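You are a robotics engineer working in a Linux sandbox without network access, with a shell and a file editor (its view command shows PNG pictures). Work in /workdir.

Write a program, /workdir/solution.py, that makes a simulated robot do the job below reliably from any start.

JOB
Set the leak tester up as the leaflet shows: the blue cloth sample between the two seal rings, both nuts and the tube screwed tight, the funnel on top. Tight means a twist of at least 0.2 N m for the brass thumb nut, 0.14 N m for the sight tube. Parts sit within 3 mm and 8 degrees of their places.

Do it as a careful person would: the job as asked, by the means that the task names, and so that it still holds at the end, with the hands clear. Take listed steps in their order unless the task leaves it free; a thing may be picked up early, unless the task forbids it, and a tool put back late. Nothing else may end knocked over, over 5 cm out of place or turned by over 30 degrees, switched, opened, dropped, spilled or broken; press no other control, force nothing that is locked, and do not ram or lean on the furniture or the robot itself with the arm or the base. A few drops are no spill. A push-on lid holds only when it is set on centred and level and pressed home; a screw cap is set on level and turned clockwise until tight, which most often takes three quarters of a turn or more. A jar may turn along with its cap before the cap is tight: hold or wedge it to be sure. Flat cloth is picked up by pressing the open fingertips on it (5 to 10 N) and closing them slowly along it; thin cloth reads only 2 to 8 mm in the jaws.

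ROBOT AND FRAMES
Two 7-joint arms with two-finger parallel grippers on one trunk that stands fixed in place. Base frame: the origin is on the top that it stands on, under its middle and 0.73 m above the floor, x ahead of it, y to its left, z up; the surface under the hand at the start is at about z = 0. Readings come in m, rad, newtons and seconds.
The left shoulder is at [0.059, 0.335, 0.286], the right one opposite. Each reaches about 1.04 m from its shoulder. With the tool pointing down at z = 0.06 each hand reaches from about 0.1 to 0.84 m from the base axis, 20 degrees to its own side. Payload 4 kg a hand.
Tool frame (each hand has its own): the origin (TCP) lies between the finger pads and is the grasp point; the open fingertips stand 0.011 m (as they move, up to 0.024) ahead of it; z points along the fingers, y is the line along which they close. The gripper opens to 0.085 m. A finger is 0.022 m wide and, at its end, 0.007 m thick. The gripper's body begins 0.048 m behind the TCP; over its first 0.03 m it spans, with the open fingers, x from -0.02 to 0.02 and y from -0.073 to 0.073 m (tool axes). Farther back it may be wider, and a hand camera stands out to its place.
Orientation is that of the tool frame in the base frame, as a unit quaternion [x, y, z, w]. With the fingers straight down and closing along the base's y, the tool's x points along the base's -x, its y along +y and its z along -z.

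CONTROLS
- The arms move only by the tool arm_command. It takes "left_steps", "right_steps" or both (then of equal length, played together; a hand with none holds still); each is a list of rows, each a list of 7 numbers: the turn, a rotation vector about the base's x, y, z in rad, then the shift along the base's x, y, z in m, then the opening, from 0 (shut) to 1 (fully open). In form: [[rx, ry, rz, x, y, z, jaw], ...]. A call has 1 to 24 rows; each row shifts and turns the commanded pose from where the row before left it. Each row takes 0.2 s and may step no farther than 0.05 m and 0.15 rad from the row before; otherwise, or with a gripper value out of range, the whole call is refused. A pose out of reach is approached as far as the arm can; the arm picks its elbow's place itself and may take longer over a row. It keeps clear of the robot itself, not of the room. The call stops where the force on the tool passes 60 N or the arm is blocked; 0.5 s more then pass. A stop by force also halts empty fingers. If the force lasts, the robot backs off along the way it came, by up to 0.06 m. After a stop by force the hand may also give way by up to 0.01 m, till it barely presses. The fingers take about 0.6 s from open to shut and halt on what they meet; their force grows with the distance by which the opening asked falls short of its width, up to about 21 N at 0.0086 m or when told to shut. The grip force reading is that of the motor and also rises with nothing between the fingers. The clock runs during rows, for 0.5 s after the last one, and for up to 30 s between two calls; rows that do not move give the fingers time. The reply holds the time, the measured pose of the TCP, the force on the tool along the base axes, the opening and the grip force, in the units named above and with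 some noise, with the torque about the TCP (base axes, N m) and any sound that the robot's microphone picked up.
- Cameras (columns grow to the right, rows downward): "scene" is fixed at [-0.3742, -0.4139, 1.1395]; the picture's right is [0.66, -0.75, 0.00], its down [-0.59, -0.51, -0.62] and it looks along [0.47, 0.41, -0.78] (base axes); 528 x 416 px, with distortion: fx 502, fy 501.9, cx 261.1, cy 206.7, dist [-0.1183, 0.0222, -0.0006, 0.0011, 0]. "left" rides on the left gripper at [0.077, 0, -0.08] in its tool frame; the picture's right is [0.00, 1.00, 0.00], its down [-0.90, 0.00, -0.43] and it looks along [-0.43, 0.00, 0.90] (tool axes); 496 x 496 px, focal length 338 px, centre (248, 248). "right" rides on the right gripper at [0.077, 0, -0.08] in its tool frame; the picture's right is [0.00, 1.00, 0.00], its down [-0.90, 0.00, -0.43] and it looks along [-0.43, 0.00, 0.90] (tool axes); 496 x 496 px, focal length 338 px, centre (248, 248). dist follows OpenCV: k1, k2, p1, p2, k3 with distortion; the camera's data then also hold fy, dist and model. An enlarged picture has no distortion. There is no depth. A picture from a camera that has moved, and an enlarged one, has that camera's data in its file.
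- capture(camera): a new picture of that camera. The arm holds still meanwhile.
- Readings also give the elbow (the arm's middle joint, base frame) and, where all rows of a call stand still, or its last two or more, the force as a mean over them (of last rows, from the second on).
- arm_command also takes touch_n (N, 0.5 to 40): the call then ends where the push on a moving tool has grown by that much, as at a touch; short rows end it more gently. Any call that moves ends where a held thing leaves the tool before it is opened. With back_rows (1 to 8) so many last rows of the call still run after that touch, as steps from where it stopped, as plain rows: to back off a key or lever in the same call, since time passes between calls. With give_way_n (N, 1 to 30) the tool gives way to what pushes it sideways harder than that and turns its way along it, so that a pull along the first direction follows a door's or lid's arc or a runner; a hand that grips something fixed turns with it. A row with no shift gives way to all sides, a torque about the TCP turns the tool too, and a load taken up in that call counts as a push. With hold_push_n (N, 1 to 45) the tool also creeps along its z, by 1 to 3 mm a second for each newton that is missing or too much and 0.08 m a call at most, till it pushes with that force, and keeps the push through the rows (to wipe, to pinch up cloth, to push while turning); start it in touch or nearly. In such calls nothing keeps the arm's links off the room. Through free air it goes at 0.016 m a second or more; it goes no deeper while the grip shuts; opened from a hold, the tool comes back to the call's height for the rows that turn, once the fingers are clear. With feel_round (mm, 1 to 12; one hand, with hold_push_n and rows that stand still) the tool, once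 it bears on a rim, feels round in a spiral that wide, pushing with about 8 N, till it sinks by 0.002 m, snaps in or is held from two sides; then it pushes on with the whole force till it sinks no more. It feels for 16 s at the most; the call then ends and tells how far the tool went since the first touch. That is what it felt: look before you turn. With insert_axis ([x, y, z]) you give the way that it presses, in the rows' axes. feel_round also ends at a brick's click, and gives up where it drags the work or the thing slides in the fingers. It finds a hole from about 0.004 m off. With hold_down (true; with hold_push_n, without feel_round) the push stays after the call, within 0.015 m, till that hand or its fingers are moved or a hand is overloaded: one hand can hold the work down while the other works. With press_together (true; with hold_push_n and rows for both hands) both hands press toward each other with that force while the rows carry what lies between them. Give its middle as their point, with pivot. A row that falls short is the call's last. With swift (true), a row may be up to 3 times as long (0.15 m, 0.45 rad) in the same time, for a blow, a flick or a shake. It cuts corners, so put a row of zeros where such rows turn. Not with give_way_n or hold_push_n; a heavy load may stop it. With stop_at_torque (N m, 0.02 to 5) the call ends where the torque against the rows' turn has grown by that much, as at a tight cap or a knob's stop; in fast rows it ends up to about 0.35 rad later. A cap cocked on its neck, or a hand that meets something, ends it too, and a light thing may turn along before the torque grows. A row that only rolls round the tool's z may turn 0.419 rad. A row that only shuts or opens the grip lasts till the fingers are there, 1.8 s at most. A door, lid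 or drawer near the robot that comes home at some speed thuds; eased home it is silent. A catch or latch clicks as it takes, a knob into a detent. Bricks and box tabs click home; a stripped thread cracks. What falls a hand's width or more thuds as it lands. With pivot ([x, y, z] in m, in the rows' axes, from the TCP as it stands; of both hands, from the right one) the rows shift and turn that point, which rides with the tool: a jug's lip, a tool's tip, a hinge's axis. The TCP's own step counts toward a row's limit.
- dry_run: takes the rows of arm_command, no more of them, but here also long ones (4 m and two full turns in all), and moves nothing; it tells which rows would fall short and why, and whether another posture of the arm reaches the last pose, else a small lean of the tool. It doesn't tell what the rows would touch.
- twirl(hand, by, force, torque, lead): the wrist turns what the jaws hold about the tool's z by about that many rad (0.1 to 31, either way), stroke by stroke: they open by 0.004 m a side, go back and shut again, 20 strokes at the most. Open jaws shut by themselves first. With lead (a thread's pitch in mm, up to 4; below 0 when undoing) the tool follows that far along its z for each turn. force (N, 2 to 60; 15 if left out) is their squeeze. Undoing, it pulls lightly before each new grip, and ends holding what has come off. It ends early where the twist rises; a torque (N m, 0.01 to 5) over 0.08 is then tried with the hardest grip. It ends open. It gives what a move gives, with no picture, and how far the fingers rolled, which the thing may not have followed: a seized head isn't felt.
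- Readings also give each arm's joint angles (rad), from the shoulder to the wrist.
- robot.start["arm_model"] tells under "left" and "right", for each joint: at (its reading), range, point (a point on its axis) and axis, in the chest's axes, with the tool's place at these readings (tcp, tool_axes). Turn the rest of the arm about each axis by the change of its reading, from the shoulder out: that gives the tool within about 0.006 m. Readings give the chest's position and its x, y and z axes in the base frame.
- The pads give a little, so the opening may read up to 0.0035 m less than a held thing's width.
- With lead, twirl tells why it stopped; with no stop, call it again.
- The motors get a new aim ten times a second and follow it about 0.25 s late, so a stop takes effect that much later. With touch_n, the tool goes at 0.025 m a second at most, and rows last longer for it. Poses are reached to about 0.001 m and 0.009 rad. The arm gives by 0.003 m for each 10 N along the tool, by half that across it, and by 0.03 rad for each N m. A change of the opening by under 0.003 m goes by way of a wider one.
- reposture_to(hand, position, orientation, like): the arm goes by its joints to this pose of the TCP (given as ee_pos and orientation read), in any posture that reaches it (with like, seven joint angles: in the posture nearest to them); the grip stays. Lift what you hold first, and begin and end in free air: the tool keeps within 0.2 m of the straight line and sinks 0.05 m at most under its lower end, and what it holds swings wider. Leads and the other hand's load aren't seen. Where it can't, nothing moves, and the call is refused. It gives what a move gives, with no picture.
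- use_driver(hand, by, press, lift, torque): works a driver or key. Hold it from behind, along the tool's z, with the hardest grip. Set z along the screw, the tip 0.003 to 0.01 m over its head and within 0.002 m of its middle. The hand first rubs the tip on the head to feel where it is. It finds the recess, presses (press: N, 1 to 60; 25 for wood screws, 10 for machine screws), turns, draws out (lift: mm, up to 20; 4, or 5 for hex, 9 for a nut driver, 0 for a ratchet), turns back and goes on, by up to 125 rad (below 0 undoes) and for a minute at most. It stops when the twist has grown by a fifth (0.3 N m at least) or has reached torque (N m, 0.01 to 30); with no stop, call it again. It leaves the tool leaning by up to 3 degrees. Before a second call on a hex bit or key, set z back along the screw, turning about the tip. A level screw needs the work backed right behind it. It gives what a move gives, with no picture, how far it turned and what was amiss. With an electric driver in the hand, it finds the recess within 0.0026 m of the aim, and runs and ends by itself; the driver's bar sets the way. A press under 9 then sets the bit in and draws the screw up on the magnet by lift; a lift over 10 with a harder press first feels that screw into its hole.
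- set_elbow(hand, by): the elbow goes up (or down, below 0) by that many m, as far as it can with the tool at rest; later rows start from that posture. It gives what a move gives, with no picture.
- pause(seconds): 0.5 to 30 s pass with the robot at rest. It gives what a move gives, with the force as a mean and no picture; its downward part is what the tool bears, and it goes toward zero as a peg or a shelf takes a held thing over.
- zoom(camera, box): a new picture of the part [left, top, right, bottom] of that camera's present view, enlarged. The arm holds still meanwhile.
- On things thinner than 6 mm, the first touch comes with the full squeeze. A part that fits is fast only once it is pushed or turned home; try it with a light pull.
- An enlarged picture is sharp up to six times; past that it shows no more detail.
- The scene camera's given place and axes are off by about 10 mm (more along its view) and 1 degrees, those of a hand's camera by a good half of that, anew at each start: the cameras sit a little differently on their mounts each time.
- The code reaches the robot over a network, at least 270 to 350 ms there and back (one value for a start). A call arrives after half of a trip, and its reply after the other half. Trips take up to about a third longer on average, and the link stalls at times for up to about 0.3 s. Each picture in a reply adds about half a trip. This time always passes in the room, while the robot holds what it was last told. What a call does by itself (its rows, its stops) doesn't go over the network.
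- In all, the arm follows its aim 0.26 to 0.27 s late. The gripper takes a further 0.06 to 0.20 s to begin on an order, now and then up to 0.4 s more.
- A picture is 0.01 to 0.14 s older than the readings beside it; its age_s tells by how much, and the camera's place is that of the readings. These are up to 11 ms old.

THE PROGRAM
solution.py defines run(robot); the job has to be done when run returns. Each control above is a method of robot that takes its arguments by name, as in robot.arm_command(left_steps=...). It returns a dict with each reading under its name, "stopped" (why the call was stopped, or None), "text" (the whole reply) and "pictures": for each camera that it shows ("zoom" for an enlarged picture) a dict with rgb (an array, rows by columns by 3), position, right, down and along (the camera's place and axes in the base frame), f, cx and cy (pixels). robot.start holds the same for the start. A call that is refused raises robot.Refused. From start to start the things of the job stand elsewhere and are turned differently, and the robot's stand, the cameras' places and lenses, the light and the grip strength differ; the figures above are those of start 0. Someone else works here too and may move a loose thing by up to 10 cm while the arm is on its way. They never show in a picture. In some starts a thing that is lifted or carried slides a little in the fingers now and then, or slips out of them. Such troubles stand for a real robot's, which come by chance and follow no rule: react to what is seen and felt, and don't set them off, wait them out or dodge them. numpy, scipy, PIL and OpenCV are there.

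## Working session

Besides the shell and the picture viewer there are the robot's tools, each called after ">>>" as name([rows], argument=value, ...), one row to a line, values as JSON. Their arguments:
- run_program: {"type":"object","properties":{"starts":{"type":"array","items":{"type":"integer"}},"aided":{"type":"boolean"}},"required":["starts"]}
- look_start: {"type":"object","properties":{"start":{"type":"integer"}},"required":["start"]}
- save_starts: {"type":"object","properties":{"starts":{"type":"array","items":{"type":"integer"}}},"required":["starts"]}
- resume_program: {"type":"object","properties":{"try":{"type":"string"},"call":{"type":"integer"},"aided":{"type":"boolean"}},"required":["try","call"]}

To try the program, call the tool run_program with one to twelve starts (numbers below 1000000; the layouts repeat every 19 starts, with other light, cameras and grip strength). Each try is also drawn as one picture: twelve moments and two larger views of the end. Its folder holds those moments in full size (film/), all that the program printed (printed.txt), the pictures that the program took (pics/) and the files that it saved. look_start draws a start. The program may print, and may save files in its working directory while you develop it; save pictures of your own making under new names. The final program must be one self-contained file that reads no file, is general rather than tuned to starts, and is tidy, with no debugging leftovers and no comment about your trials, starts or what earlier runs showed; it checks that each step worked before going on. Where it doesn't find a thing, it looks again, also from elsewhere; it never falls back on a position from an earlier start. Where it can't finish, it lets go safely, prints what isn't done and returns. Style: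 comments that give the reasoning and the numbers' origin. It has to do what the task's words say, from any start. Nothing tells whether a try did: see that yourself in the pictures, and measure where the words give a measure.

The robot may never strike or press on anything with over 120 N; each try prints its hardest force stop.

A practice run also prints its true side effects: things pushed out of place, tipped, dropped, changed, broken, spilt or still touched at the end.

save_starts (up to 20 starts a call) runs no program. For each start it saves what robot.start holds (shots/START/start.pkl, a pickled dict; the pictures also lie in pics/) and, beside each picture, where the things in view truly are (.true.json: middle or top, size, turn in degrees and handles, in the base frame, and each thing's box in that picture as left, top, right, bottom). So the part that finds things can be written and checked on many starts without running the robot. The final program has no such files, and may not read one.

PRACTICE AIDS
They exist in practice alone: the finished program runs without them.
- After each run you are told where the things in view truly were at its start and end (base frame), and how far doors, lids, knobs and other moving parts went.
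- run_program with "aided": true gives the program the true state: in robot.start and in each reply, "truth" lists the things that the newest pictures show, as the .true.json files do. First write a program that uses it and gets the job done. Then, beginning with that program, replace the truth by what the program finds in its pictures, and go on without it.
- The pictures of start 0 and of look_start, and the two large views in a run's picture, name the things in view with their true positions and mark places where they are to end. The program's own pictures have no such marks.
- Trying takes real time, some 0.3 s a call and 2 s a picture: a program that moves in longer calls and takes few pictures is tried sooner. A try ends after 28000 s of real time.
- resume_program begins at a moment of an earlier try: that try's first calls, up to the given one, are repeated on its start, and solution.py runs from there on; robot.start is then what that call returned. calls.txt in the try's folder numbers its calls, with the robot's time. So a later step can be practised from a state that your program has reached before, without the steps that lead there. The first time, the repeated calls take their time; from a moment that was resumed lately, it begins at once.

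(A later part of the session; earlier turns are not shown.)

>>> run_program(starts=[0,7,8], aided=true)

```text
start 0: the program ran to its end; ended at 96 s after 53 calls; force stops 0; side effects: none; picture: runs/006_start0/film.png
truly, at the start (base frame, m): tester base middle [0.387, 0.124, 0.049], turned 94.0 degrees; drip cup middle [0.279, 0.314, 0.013], turned 17.0 degrees; spacer post middle [0.239, 0.094, 0.02], turned -11.0 degrees; spacer post middle [0.218, 0.225, 0.02], turned 91.0 degrees; seal ring middle [0.249, -0.086, 0.019], turned -77.0 degrees; seal ring middle [0.279, -0.223, 0.019], turned -77.0 degrees; sample hoop middle [0.264, -0.155, 0.019], turned -77.0 degrees; socket plate middle [0.374, 0.485, 0.011], turned -25.0 degrees; funnel middle [0.346, -0.182, 0.034], turned -77.0 degrees; brass thumb nut middle [0.396, 0.327, 0.007], turned 36.0 degrees; brass thumb nut middle [0.358, 0.384, 0.007], turned -118.0 degrees; sight tube middle [0.326, -0.054, 0.078], turned -104.0 degrees; tester leaflet middle [0.564, 0.198, 0.133], turned -91.0 degrees; parts board middle [0.3, -0.147, 0.014], turned -77.0 degrees
truly, at the end (base frame, m): tester base middle [0.387, 0.124, 0.049], turned 94.0 degrees; drip cup middle [0.279, 0.314, 0.013], turned 17.0 degrees; spacer post middle [0.239, 0.094, 0.02], turned -11.0 degrees; spacer post middle [0.218, 0.225, 0.02], turned 91.0 degrees; pinned plate middle [0.139, 0.47, 0.011], turned -140.0 degrees; seal ring middle [0.249, -0.086, 0.019], turned -77.0 degrees; seal ring middle [0.279, -0.223, 0.019], turned -77.0 degrees; sample hoop middle [0.264, -0.155, 0.019], turned -77.0 degrees; socket plate middle [0.374, 0.485, 0.011], turned -25.0 degrees; brass thumb nut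 middle [0.396, 0.327, 0.007], turned 36.0 degrees; brass thumb nut middle [0.358, 0.384, 0.007], turned -118.0 degrees; sight tube middle [0.326, -0.054, 0.078], turned -104.0 degrees; tester leaflet middle [0.564, 0.198, 0.133], turned -91.0 degrees; parts board middle [0.3, -0.147, 0.014], turned -77.0 degrees
left True [0.167 0.504 0.33 ] err [-0.6 -0.6  0.1] strain 0.17 tw 1.20 [-1.121, -0.257, -0.066, 1.997, -0.019, 1.4, 1.264]
right True [ 0.241 -0.107  0.32 ] err [ 0.5  0.5 -1. ] strain 0.00 tw 0.00 [-0.075, -0.346, -0.62, 2.068, -0.346, 1.089, 0.476]
right True [ 0.345 -0.277  0.32 ] err [2.  0.3 1.3] strain 0.00 tw 0.00 [-0.368, -0.264, -0.38, 2.054, -0.176, 1.047, 0.257]
right True [ 0.168 -0.504  0.33 ] err [-3.4 -0.1 -2.1] strain 0.17 tw -1.20 [-0.597, -0.288, 0.3, 2.016, 0.089, 1.396, 1.066]
left True [0.273 0.137 0.32 ] err [-0.8 -0.7 -0.2] strain 0.00 tw 0.00 [-0.675, -0.504, -0.787, 2.059, -0.565, 1.248, 0.792]
left True [0.349 0.306 0.32 ] err [0.4 1.4 1.3] strain 0.00 tw 0.00 [-1.038, -0.382, -0.695, 2.058, -0.412, 1.126, 0.571]
left True [0.308 0.488 0.32 ] err [ 0.5  1.7 -0.1] strain 0.00 tw 0.00 [-1.353, -0.281, -0.541, 2.047, -0.25, 1.059, 0.347]
left True [0.137 0.616 0.32 ] err [ 0.2 -2.2 -1.3] strain 0.00 tw 0.00 [-1.688, -0.253, -0.272, 2.066, -0.119, 1.016, 0.162]
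left True [0.418 0.166 0.211] err [ 0.9  0.4 -2.3] strain 0.22 tw -1.37 [-0.22, 0.461, -0.899, 1.803, 0.398, 1.072, -1.747]
left True [0.395 0.123 0.317] err [-1.7 -0.4  1.7] strain 0.24 tw -0.63 [-0.469, 0.188, -1.328, 1.813, 0.443, 1.094, -0.929]
left True [0.425 0.054 0.201] err [1.2 0.2 0.8] strain 0.09 tw 0.38 [0.082, 0.859, -1.199, 1.452, 0.77, 1.52, -0.241]
left True [0.362 0.078 0.211] err [ 0.8 -0.5 -1.2] strain 0.22 tw 1.37 [-0.148, 0.881, -1.573, 1.796, 0.895, 1.433, 0.475]
left True [0.167 0.504 0.33 ] err [-2.6  0.4  1.4] strain 0.17 tw 1.20 [-2.176, 0.857, -2.351, 1.976, 0.583, 1.798, -0.028]
right True [0.347 0.157 0.211] err [-1.5 -0.5  1.9] strain 0.23 tw -1.41 [0.817, 0.719, -0.442, 1.182, 0.297, 1.299, 1.213]
right True [0.388 0.132 0.317] err [ 2.7 -0.6 -0.2] strain 0.22 tw -0.58 [0.661, 0.464, -0.316, 1.293, -0.014, 1.145, 0.531]
right True [0.459 0.159 0.201] err [-0.4  0.1  2.2] strain 0.37 tw 0.41 [0.85, 1.018, -0.017, 0.546, -0.047, 1.714, -0.414]
right True [0.431 0.097 0.211] err [ 0.5  0.3 -0.3] strain 0.23 tw 1.41 [0.96, 0.689, 0.204, 1.182, -0.131, 1.288, -1.311]

start 7: the program ran to its end; ended at 89 s after 51 calls; force stops 0; side effects: none; picture: runs/006_start7/film.png
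truly, at the start (base frame, m): tester base middle [0.304, 0.138, 0.049], turned 123.0 degrees; drip cup middle [0.675, 0.275, 0.013], turned -77.0 degrees; spacer post middle [0.608, 0.184, 0.02], turned 175.0 degrees; spacer post middle [0.544, 0.185, 0.02], turned -135.0 degrees; pinned plate middle [0.596, 0.397, 0.011], turned -147.0 degrees; seal ring middle [0.128, -0.036, 0.019], turned -132.0 degrees; seal ring middle [0.034, -0.14, 0.019], turned -132.0 degrees; sample hoop middle [0.081, -0.088, 0.019], turned -132.0 degrees; socket plate middle [0.319, 0.46, 0.011], turned -120.0 degrees; funnel middle [0.105, -0.171, 0.034], turned -132.0 degrees; brass thumb nut middle [0.5, 0.13, 0.007], turned -168.0 degrees; brass thumb nut middle [0.528, 0.264, 0.007], turned -133.0 degrees; sight tube middle [0.366, -0.084, 0.015], turned 136.0 degrees; tester leaflet middle [0.518, -0.084, 0.133], turned -134.0 degrees; parts board middle [0.108, -0.113, 0.014], turned -132.0 degrees
truly, at the end (base frame, m): tester base middle [0.304, 0.138, 0.049], turned 123.0 degrees; drip cup middle [0.675, 0.275, 0.013], turned -77.0 degrees; spacer post middle [0.608, 0.184, 0.02], turned 175.0 degrees; spacer post middle [0.544, 0.185, 0.02], turned -135.0 degrees; pinned plate middle [0.596, 0.397, 0.011], turned -147.0 degrees; seal ring middle [0.128, -0.036, 0.019], turned -132.0 degrees; seal ring middle [0.034, -0.14, 0.019], turned -132.0 degrees; sample hoop middle [0.081, -0.088, 0.019], turned -132.0 degrees; socket plate middle [0.319, 0.46, 0.011], turned -120.0 degrees; funnel middle [0.105, -0.171, 0.034], turned -132.0 degrees; brass thumb nut middle [0.5, 0.13, 0.007], turned -168.0 degrees; brass thumb nut middle [0.528, 0.264, 0.007], turned -133.0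 degrees; sight tube middle [0.366, -0.084, 0.015], turned 136.0 degrees; tester leaflet middle [0.518, -0.084, 0.133], turned -134.0 degrees; parts board middle [0.108, -0.113, 0.014], turned -132.0 degrees
left True [0.164 0.502 0.33 ] err [ 0.2 -0.3  0. ] strain 0.17 tw 1.20 [-2.716, 0.522, -2.276, 1.983, 0.389, 1.517, 0.548]
right True [ 0.243 -0.107  0.32 ] err [0.2 0.3 0.6] strain 0.00 tw 0.00 [0.264, -0.283, -0.424, 2.061, -0.202, 1.052, 0.284]
right True [ 0.347 -0.277  0.32 ] err [ 0.7 -0.6 -0.6] strain 0.00 tw 0.00 [-0.033, -0.248, -0.141, 2.068, -0.073, 1.019, 0.122]
right True [ 0.262 -0.335  0.33 ] err [-1.4 -0.1  0.5] strain 0.17 tw -1.20 [0.145, -0.267, 0.124, 2.002, 0.033, 1.408, 1.164]
left True [0.27  0.135 0.32 ] err [-0.4  0.9  0. ] strain 0.00 tw 0.00 [-1.927, 0.278, -2.721, 2.07, 0.141, 1.033, -0.099]
left True [0.346 0.305 0.32 ] err [1.8 0.5 0.8] strain 0.00 tw 0.00 [-2.211, 0.316, -2.477, 2.056, 0.278, 1.052, -0.257]
left True [0.305 0.486 0.32 ] err [-3.3 -1.4 -1. ] strain 0.00 tw 0.00 [-2.546, 0.408, -2.33, 2.065, 0.442, 1.108, -0.489]
left True [0.134 0.615 0.32 ] err [0.2 0.6 0.4] strain 0.00 tw 0.00 [-2.78, 0.648, -2.222, 2.042, 0.731, 1.344, -0.902]
left True [0.339 0.176 0.211] err [ 1.6 -0.2  1.1] strain 0.21 tw -1.34 [-0.41, 0.346, -1.157, 2.009, 0.38, 1.023, -1.759]
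left True [0.312 0.137 0.317] err [ 0.4 -1.2 -1.5] strain 0.25 tw -0.66 [-0.925, 0.314, -2.049, 1.981, 0.567, 1.183, -1.138]
left True [0.335 0.064 0.201] err [-0.3  1.6 -0. ] strain 0.09 tw 0.36 [0.047, 0.771, -1.314, 1.723, 0.724, 1.422, -0.358]
left True [0.275 0.095 0.211] err [ 0.3 -1.1  1.5] strain 0.21 tw 1.34 [-0.152, 0.86, -1.752, 2.007, 0.857, 1.419, 0.302]
left True [0.164 0.502 0.33 ] err [-0.2  0.9 -0.3] strain 0.17 tw 1.20 [-2.161, 0.866, -2.356, 1.981, 0.586, 1.806, -0.045]
right True [0.26  0.165 0.211] err [2.2 0.5 0.2] strain 0.23 tw -1.40 [0.969, 0.644, -0.38, 1.311, 0.236, 1.23, 1.243]
right True [0.304 0.146 0.317] err [-1.3 -0.1  0.2] strain 0.23 tw -0.59 [0.855, 0.372, -0.218, 1.419, -0.08, 1.101, 0.576]
right True [0.37  0.183 0.201] err [-1.   0.7  0.6] strain 0.10 tw 0.41 [1.019, 0.901, 0.063, 0.796, -0.105, 1.587, -0.375]
right True [0.352 0.118 0.211] err [ 2.1 -0.3 -0.9] strain 0.23 tw 1.40 [1.176, 0.618, 0.337, 1.333, -0.211, 1.223, -1.229]

start 8: the program ran to its end; ended at 98 s after 53 calls; force stops 0; side effects: none; picture: runs/006_start8/film.png
truly, at the start (base frame, m): tester base middle [0.227, 0.062, 0.049], turned 16.0 degrees; drip cup middle [0.137, 0.209, 0.013], turned 97.0 degrees; spacer post middle [0.051, 0.253, 0.02], turned 106.0 degrees; spacer post middle [0.373, 0.217, 0.02], turned 15.0 degrees; pinned plate middle [0.294, 0.332, 0.011], turned -81.0 degrees; seal ring middle [0.211, -0.149, 0.019], turned -103.0 degrees; seal ring middle [0.179, -0.285, 0.019], turned -103.0 degrees; sample hoop middle [0.195, -0.217, 0.019], turned -103.0 degrees; socket plate middle [0.439, 0.469, 0.011], turned -114.0 degrees; funnel middle [0.257, -0.278, 0.034], turned -103.0 degrees; brass thumb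 nut middle [0.383, 0.061, 0.007], turned -157.0 degrees; brass thumb nut middle [0.305, 0.188, 0.007], turned -114.0 degrees; sight tube middle [0.299, -0.151, 0.078], turned -97.0 degrees; tester leaflet middle [0.519, 0.03, 0.133], turned -90.0 degrees; parts board middle [0.231, -0.226, 0.014], turned -103.0 degrees
truly, at the end (base frame, m): tester base middle [0.227, 0.062, 0.049], turned 16.0 degrees; drip cup middle [0.137, 0.209, 0.013], turned 97.0 degrees; spacer post middle [0.051, 0.253, 0.02], turned 106.0 degrees; spacer post middle [0.373, 0.217, 0.02], turned 15.0 degrees; pinned plate middle [0.294, 0.332, 0.011], turned -81.0 degrees; seal ring middle [0.211, -0.149, 0.019], turned -103.0 degrees; seal ring middle [0.179, -0.285, 0.019], turned -103.0 degrees; sample hoop middle [0.195, -0.217, 0.019], turned -103.0 degrees; socket plate middle [0.439, 0.469, 0.011], turned -114.0 degrees; brass thumb nut middle [0.383, 0.061, 0.007], turned -157.0 degrees; brass thumb nut middle [0.305, 0.188, 0.007], turned -114.0 degrees; sight tube middle [0.299, -0.151, 0.078], turned -97.0 degrees; tester leaflet middle [0.519, 0.03, 0.133], turned -90.0 degrees; parts board middle [0.231, -0.226, 0.014], turned -103.0 degrees
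left True [0.169 0.504 0.33 ] err [0.5 0.1 1. ] strain 0.17 tw 1.20 [-0.759, -0.26, 0.182, 1.995, 0.047, 1.405, 1.127]
right True [ 0.246 -0.099  0.32 ] err [ 0.2 -0.4  0.2] strain 0.00 tw 0.00 [1.361, -0.269, 0.346, 2.072, 0.148, 1.03, -0.169]
right True [ 0.351 -0.27   0.32 ] err [-0.4  1.5  0.6] strain 0.00 tw 0.00 [1.054, -0.33, 0.592, 2.075, 0.29, 1.065, -0.368]
right True [ 0.173 -0.496  0.33 ] err [ 0.4 -2.3 -0.2] strain 0.17 tw -1.20 [0.799, -0.761, 0.763, 2.019, 0.504, 1.705, 0.079]
left True [0.274 0.137 0.32 ] err [ 0.6 -0.9  2.3] strain 0.00 tw 0.00 [-0.314, -0.363, -0.667, 2.054, -0.377, 1.117, 0.518]
left True [0.351 0.306 0.32 ] err [-1.   0.9 -1.7] strain 0.00 tw 0.00 [-0.628, -0.284, -0.483, 2.063, -0.232, 1.051, 0.335]
left True [0.309 0.488 0.32 ] err [ 0.2 -0.8 -1.3] strain 0.00 tw 0.00 [-0.911, -0.246, -0.251, 2.065, -0.105, 1.018, 0.152]
left True [0.139 0.616 0.32 ] err [-0.2 -0.1  1. ] strain 0.00 tw 0.00 [-1.243, -0.239, 0.056, 2.059, 0.009, 1.021, -0.01]
left True [0.273 0.086 0.211] err [ 0.2  1.3 -0.2] strain 0.21 tw -1.34 [0.086, 0.278, -0.927, 2.0, 0.264, 0.991, -1.614]
left True [0.234 0.058 0.317] err [ 0.7 -0.8 -0.3] strain 0.25 tw -0.66 [0.003, -0.218, -0.922, 1.972, -0.065, 1.026, -0.389]
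left True [ 0.231 -0.018  0.201] err [-0.3  1.2 -0. ] strain 0.09 tw 0.36 [0.461, 0.663, -1.122, 1.709, 0.606, 1.332, -0.223]
left True [0.185 0.032 0.211] err [ 0.3 -1.1 -0. ] strain 0.21 tw 1.34 [0.168, 0.698, -1.588, 1.995, 0.74, 1.262, 0.494]
left True [0.169 0.504 0.33 ] err [-1.5  0.3  0. ] strain 0.17 tw 1.20 [-2.143, 0.867, -2.353, 1.979, 0.592, 1.808, -0.059]
right True [0.181 0.085 0.211] err [-1.   1.2 -1.7] strain 0.22 tw -1.38 [1.253, 0.394, -0.051, 1.696, 0.023, 1.054, 1.365]
right True [0.226 0.07  0.317] err [ 1.7 -0.6  1.4] strain 0.24 tw -0.61 [1.129, 0.122, 0.093, 1.74, -0.216, 1.04, 0.728]
right True [0.289 0.112 0.201] err [-0.3 -0.6 -0.9] strain 0.10 tw 0.39 [1.244, 0.642, 0.335, 1.333, -0.246, 1.347, -0.206]
right True [0.276 0.045 0.211] err [-1.2  0.7 -0.4] strain 0.22 tw 1.38 [1.489, 0.424, 0.627, 1.719, -0.281, 1.082, -1.091]
```

```bash
cd /workdir; ls runs
```

```text
002_start0
003_start0
004_start0
005_start0
006_start0
006_start7
006_start8
```

```bash
cd /workdir && ls -la . src dev runs && cat src/a_geom.py src/b_parts.py
```

```text
.:
total 88
drwxr-xr-x 10 agent agent  4096 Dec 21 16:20 .
drwxr-xr-x 22 root  root   4096 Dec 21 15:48 ..
-rw-r--r--  1 agent agent   302 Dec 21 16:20 build.py
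drwxr-xr-x  2 agent agent  4096 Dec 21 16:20 dev
drwxr-xr-x  2 agent agent  4096 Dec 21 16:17 old
drwxr-xr-x  2 agent agent  4096 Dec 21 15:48 pics
drwxr-xr-x  9 agent agent  4096 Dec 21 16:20 runs
-rw-r--r--  1 agent agent   575 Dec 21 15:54 sheet.py
drwxr-xr-x 21 agent agent  4096 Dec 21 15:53 shots
-rw-r--r--  1 agent agent 29834 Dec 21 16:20 solution.py
drwxr-xr-x  2 agent agent  4096 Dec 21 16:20 src
drwxr-xr-x  3 agent agent  4096 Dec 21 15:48 start0
-rw-r--r--  1 agent agent   795 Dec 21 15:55 tab.py
drwxr-xr-x  2 agent agent  4096 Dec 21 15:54 v

dev:
total 52
drwxr-xr-x  2 agent agent 4096 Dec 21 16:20 .
drwxr-xr-x 10 agent agent 4096 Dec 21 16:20 ..
-rw-r--r--  1 agent agent 1921 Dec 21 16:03 cal1.py
-rw-r--r--  1 agent agent 2127 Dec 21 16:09 cal2.py
-rw-r--r--  1 agent agent 1614 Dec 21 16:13 d2.py
-rw-r--r--  1 agent agent 2314 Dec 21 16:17 d3.py
-rw-r--r--  1 agent agent  844 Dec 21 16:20 devlog.py
-rw-r--r--  1 agent agent 3253 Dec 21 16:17 dims.py
-rw-r--r--  1 agent agent 1298 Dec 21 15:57 e1.py
-rw-r--r--  1 agent agent 2334 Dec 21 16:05 e2.py
-rw-r--r--  1 agent agent 1057 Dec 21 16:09 e3.py
-rw-r--r--  1 agent agent 1814 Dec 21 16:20 e4.py
-rw-r--r--  1 agent agent 2178 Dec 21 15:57 lib0.py

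runs:
total 36
drwxr-xr-x  9 agent agent 4096 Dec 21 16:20 .
drwxr-xr-x 10 agent agent 4096 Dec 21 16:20 ..
drwxr-xr-x  4 agent agent 4096 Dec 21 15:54 002_start0
drwxr-xr-x  4 agent agent 4096 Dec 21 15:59 003_start0
drwxr-xr-x  4 agent agent 4096 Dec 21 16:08 004_start0
drwxr-xr-x  4 agent agent 4096 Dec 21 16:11 005_start0
drwxr-xr-x  4 agent agent 4096 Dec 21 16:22 006_start0
drwxr-xr-x  4 agent agent 4096 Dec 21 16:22 006_start7
drwxr-xr-x  4 agent agent 4096 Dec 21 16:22 006_start8

src:
total 48
drwxr-xr-x  2 agent agent 4096 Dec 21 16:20 .
drwxr-xr-x 10 agent agent 4096 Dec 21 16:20 ..
-rw-r--r--  1 agent agent 6393 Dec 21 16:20 a_geom.py
-rw-r--r--  1 agent agent 3598 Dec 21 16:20 b_parts.py
-rw-r--r--  1 agent agent 8187 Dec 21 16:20 c_vision.py
-rw-r--r--  1 agent agent 8998 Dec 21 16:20 e_arm.py
-rw-r--r--  1 agent agent 6039 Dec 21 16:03 geom.py
import functools
import itertools
import math

import cv2
import numpy as np
from scipy.spatial.transform import Rotation

MM = 0.001
X, Y, Z = np.eye(3)


# ---------------------------------------------------------------- geometry

def turn(vector):
    return Rotation.from_rotvec(vector).as_matrix()


def turn_of(R):
    return Rotation.from_matrix(R).as_rotvec()


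def length(v):
    return float(np.linalg.norm(v))


def unit(v):
    return v / np.maximum(np.linalg.norm(v, axis=-1, keepdims=True), 1e-12)


def wrap(angle):
    return (angle + math.pi) % (2 * math.pi) - math.pi


def heading(angle):
    return np.array([math.cos(angle), math.sin(angle), 0.0])


def bearing(v):
    return math.atan2(v[1], v[0])


def swing(a, b):
    """The smallest rotation that takes the direction a to b."""
    axis = np.cross(a, b)
    return turn(unit(axis if length(axis) > 1e-9 else X) * math.atan2(length(axis), a @ b))


class Pose:
    """A frame: origin p, axes in the columns of R."""

    def __init__(self, p=(0, 0, 0), R=np.eye(3)):
        self.p, self.R = np.array(p, float), np.array(R, float)

    def __mul__(self, other):
        return Pose(self.p + self.R @ other.p, self.R @ other.R)

    def __call__(self, points):
        return np.asarray(points) @ self.R.T + self.p

    def local(self, points):
        return (np.asarray(points) - self.p) @ self.R

    def inverse(self):
        return Pose(-self.R.T @ self.p, self.R.T)

    def moved(self, shift, rotation=(0, 0, 0)):
        return Pose(self.p + shift, turn(rotation) @ self.R)

    @property
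    def axis(self):
        return self.R[:, 2]

    @property
    def yaw(self):
        return bearing(self.R[:, 0])


def level(x, y, z=0.0, yaw=0.0):
    return Pose((x, y, z), turn(Z * yaw))


class Shape:
    """A solid, given in mm: rounds and bores (x, y, z0, z1, r0, r1) and boxes (x0, x1, y0, y1, z0, z1).

    Above the height clear_from it is transparent.
    """

    def __init__(self, rounds=(), bores=(), boxes=(), clear_from=1000):
        self.rounds, self.bores, self.boxes = (np.reshape(a, (-1, 6)) * MM for a in (rounds, bores, boxes))
        self.clear_from = clear_from * MM
        spans = [(x - max(r), x + max(r), y - max(r), y + max(r), z0, z1) for x, y, z0, z1, *r in self.rounds]
        spans = np.array(spans + list(self.boxes))
        self.low, self.high = spans[:, ::2].min(0), spans[:, 1::2].max(0)
        self.middle = (self.low + self.high) / 2

    def holds(self, P):
        """Which points lie inside, by 0.1 mm or more so that grazing rays pass."""
        x, y, z = np.moveaxis(P, -1, 0)

        def in_round(cx, cy, z0, z1, r0, r1, more):
            r = r0 + (r1 - r0) * (z - z0) / (z1 - z0) + more
            return (z > z0 - more) & (z < z1 + more) & ((x - cx) ** 2 + (y - cy) ** 2 < r * r)

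        inside = np.zeros(x.shape, bool)
        for part in self.rounds:
            inside |= in_round(*part, -0.1 * MM)
        for box in self.boxes:
            inside |= ((P > box[::2] + 0.1 * MM) & (P < box[1::2] - 0.1 * MM)).all(-1)
        for part in self.bores:
            inside &= ~in_round(*part, 0.1 * MM)
        return inside

    def hides(self, P, eye):
        """Which points this solid hides from the eye (all in its own frame)."""
        ray = unit(eye - P) + 1e-12
        a, b = (self.low - P) / ray, (self.high - P) / ray
        near = np.maximum(np.minimum(a, b).max(1), 0.5 * MM)
        far = np.minimum(np.maximum(a, b).min(1), np.linalg.norm(eye - P, axis=1))
        hidden = far > near
        steps = near[hidden, None] + (far - near)[hidden, None] * np.linspace(0, 1, 40) ** 1.5
        along = P[hidden, None] + ray[hidden, None] * steps[..., None]
        hidden[hidden] = (self.holds(along) & (along[..., 2] < self.clear_from)).any(1)
        return hidden

    def edges(self, eye, step):
        """Points along the edges and silhouettes that the eye sees, and their directions."""
        pieces = []

        def line(a, b):
            a, b = np.array(a), np.array(b)
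            n = round(length(b - a) / step)
            pieces.append(np.c_[a + np.outer((np.arange(n) + 0.5) / max(n, 1), b - a), np.tile(unit(b - a), (n, 1))])

        rims = {(x, y, z, r) for x, y, z0, z1, r0, r1 in [*self.rounds, *self.bores] for z, r in ((z0, r0), (z1, r1))}
        for x, y, z, r in sorted(rims):
            a = np.linspace(0, 2 * np.pi, max(8, int(2 * np.pi * r / step)), endpoint=False)
            pieces.append(np.c_[x + r * np.cos(a), y + r * np.sin(a), z + 0 * a, -np.sin(a), np.cos(a), 0 * a])
        for x, y, z0, z1, r0, r1 in self.rounds:
            d = eye - (x, y, z0)
            grazing = (r0 + (r1 - r0) / (z1 - z0) * d[2]) / max(length(d[:2]), 1e-9)
            for side in (-1, 1) if abs(grazing) < 1 else ():
                out = heading(bearing(d) + side * math.acos(grazing))
                line(out * r0 + (x, y, z0), out * r1 + (x, y, z1))
        for x0, x1, y0, y1, z0, z1 in self.boxes:
            corners = [(x0, y0), (x1, y0), (x1, y1), (x0, y1)]
            for i, z in itertools.product(range(4), {z0, z1}):
                line((*corners[i], z), (*corners[i - 1], z))
        found = np.vstack(pieces)
        found = found[~self.hides(found[:, :3], eye)]
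        return found[:, :3], found[:, 3:]

    def skin(self):
        """Points some 5 mm apart on the surface, for clearances."""
        def spread(a, b):
            return np.linspace(a, b, 1 + math.ceil((b - a) / (5 * MM)))

        points = []
        for x, y, z0, z1, r0, r1 in self.rounds:
            for z in spread(z0, z1):
                r = np.interp(z, (z0, z1), (r0, r1))
                points += [heading(a / r) * r + (x, y, z) for a in spread(0, 2 * np.pi * r)]
        for x0, x1, y0, y1, z0, z1 in self.boxes:
            points += itertools.product(spread(x0, x1), spread(y0, y1), {z0, z1})
        return np.array(points)

    def distance(self, P):
        """From the boxes to the nearest of the points; below 0 where one lies inside."""
        out = np.maximum(self.boxes[:, ::2] - P[:, None], P[:, None] - self.boxes[:, 1::2])
        return (np.linalg.norm(np.maximum(out, 0), axis=2) + np.minimum(out.max(2), 0)).min(initial=1.0)

    def corners(self):
        return np.array([c for b in self.boxes for c in itertools.product(b[:2], b[2:4], b[4:])])


# ---------------------------------------------------------------- the things

# All sizes (mm) are measured in enlarged pictures. A part's origin is the middle of its underside.
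STUD = 60   # from the base's middle to each stud
HOLES = [(s * STUD, 0, 0, 9, 3.85, 3.85) for s in (-1, 1)]
SHAPES = {
    'base': Shape(boxes=[(-95, 95, -55, 55, 4.8, 14.4)],
                  rounds=[(0, 0, 15, 20.4, 24.9, 24.9)]
                  + [(s * STUD, 0, *r) for s in (-1, 1) for r in ((15, 96, 3, 3), (96, 98, 3, 1.9))],
                  bores=[(0, 0, 15, 20.4, 21.9, 21.9)]),
    'drip cup': Shape(rounds=[(0, 0, 0, 26, 19.9, 20.5)], bores=[(0, 0, 3, 26, 17, 17.5)]),
    'spacer post': Shape(rounds=[(0, 0, 0, 39.8, 8.95, 8.95)], bores=[(0, 0, 0, 39.8, 3.85, 3.85)]),
    'pinned plate': Shape(boxes=[(-75, 75, -28, 28, 0, 8.8)], bores=HOLES + [(0, 0, 0, 9, 16.1, 16.1)],
                          rounds=[(a * 17.7, b * 17.7, 9, 21, 2, 2) for a in (-1, 1) for b in (-1, 1)]),
    'seal ring': Shape(rounds=[(0, 0, 0, 5, 22, 22)], bores=[(0, 0, 0, 5, 15, 15)]),
    'sample hoop': Shape(rounds=[(0, 0, 0, 5, 22, 22)], bores=[(0, 0, 4.7, 5, 19, 19)]),
    'socket plate': Shape(boxes=[(-75, 75, -28, 28, 0.3, 8.7)], rounds=[(0, 0, 9, 20.5, 19.9, 19.9)],
                          bores=HOLES + [(0, 0, 9, 20.5, 15.6, 15.6), (0, 0, 0, 9, 12.4, 12.4)]),
    'thumb nut': Shape(rounds=[(0, 0, 4.2, 13.9, 13.3, 13.3), (0, 0, 0, 4.2, 8, 8)], bores=[(0, 0, 0, 14, 3.4, 3.4)]),
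    'sight tube': Shape(rounds=[(0, 0, 0, 18, 15, 15), (0, 0, 18, 140, 15, 15)], bores=[(0, 0, 18, 140, 12, 12)],
                        clear_from=18),
    'funnel': Shape(rounds=[(0, 0, 0, 12, 10, 10), (0, 0, 12, 35, 10, 28), (0, 0, 35, 44, 28, 28)],
                    bores=[(0, 0, 35, 44, 25.5, 25.5), (0, 0, 14, 35, 7, 25.5)]),
    'parts board': Shape(boxes=[(-105, 105, -72.5, 72.5, 0, 8)]),
    # In the plane of the sheet: its outline, and the panel "from above" with funnel and nuts.
    'leaflet': Shape(boxes=[(-210, 210, 6, 307, 0, 0), (61, 179, 17.5, 86, 0, 0)],
                     rounds=[(x, 51, 0, 0.1, r, r) for x, r in ((82.5, 8.5), (120, 17.5), (157.5, 8.5))]),
}
SHEET = turn(X * math.radians(60))      # the leaflet leans back by 30 degrees
LEAFLET_DEPTH = 0.195                   # from its front edge to its prop's foot; the wall is behind that


def fingertip(gap):
    """How far the fingertips stand ahead of the TCP at an opening (felt on the table)."""
    return float(np.interp(gap, (0, 0.025, 0.0424, 0.059, 0.072, 0.0853), (24, 23.8, 22.3, 19.1, 15.7, 11))) * MM


@functools.lru_cache(maxsize=None)
def hand_shape(gap_mm):
    """The hand in its tool frame, as one hand's camera shows the other."""
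    w, tip = gap_mm / 2, fingertip(gap_mm * MM) / MM
    boxes = [(-20, 20, -73, 73, -102, -48),     # knuckles
             (-38, 38, -38, 38, -340, -100),    # palm and wrist
             (38, 96, -15, 15, -126, -82),      # camera on its stalk
             (-58, -26, -18, 18, -120, -84),    # the block opposite
             (28, 74, -50, 50, -166, -138)]     # the wrist's sensor bar
    for half, inner, outer, top, end in ((11, 0, 8, 10, 0), (11, 0, 14, 40, 10), (18, 0, 34, 72, 40)):
        boxes += [(-half, half, *sorted((s * (w + inner), s * (w + outer))), tip - top, tip - end) for s in (-1, 1)]
    return Shape(boxes=boxes)


@functools.lru_cache(maxsize=None)
def fingers_shape(gap_mm):
    """What of the hand its own camera sees, 1 mm larger all round."""
    boxes = hand_shape(gap_mm).boxes[[0, 5, 6, 7, 8, 9, 10]] / MM
    return Shape(boxes=boxes + np.tile((-1, 1), 3))
```

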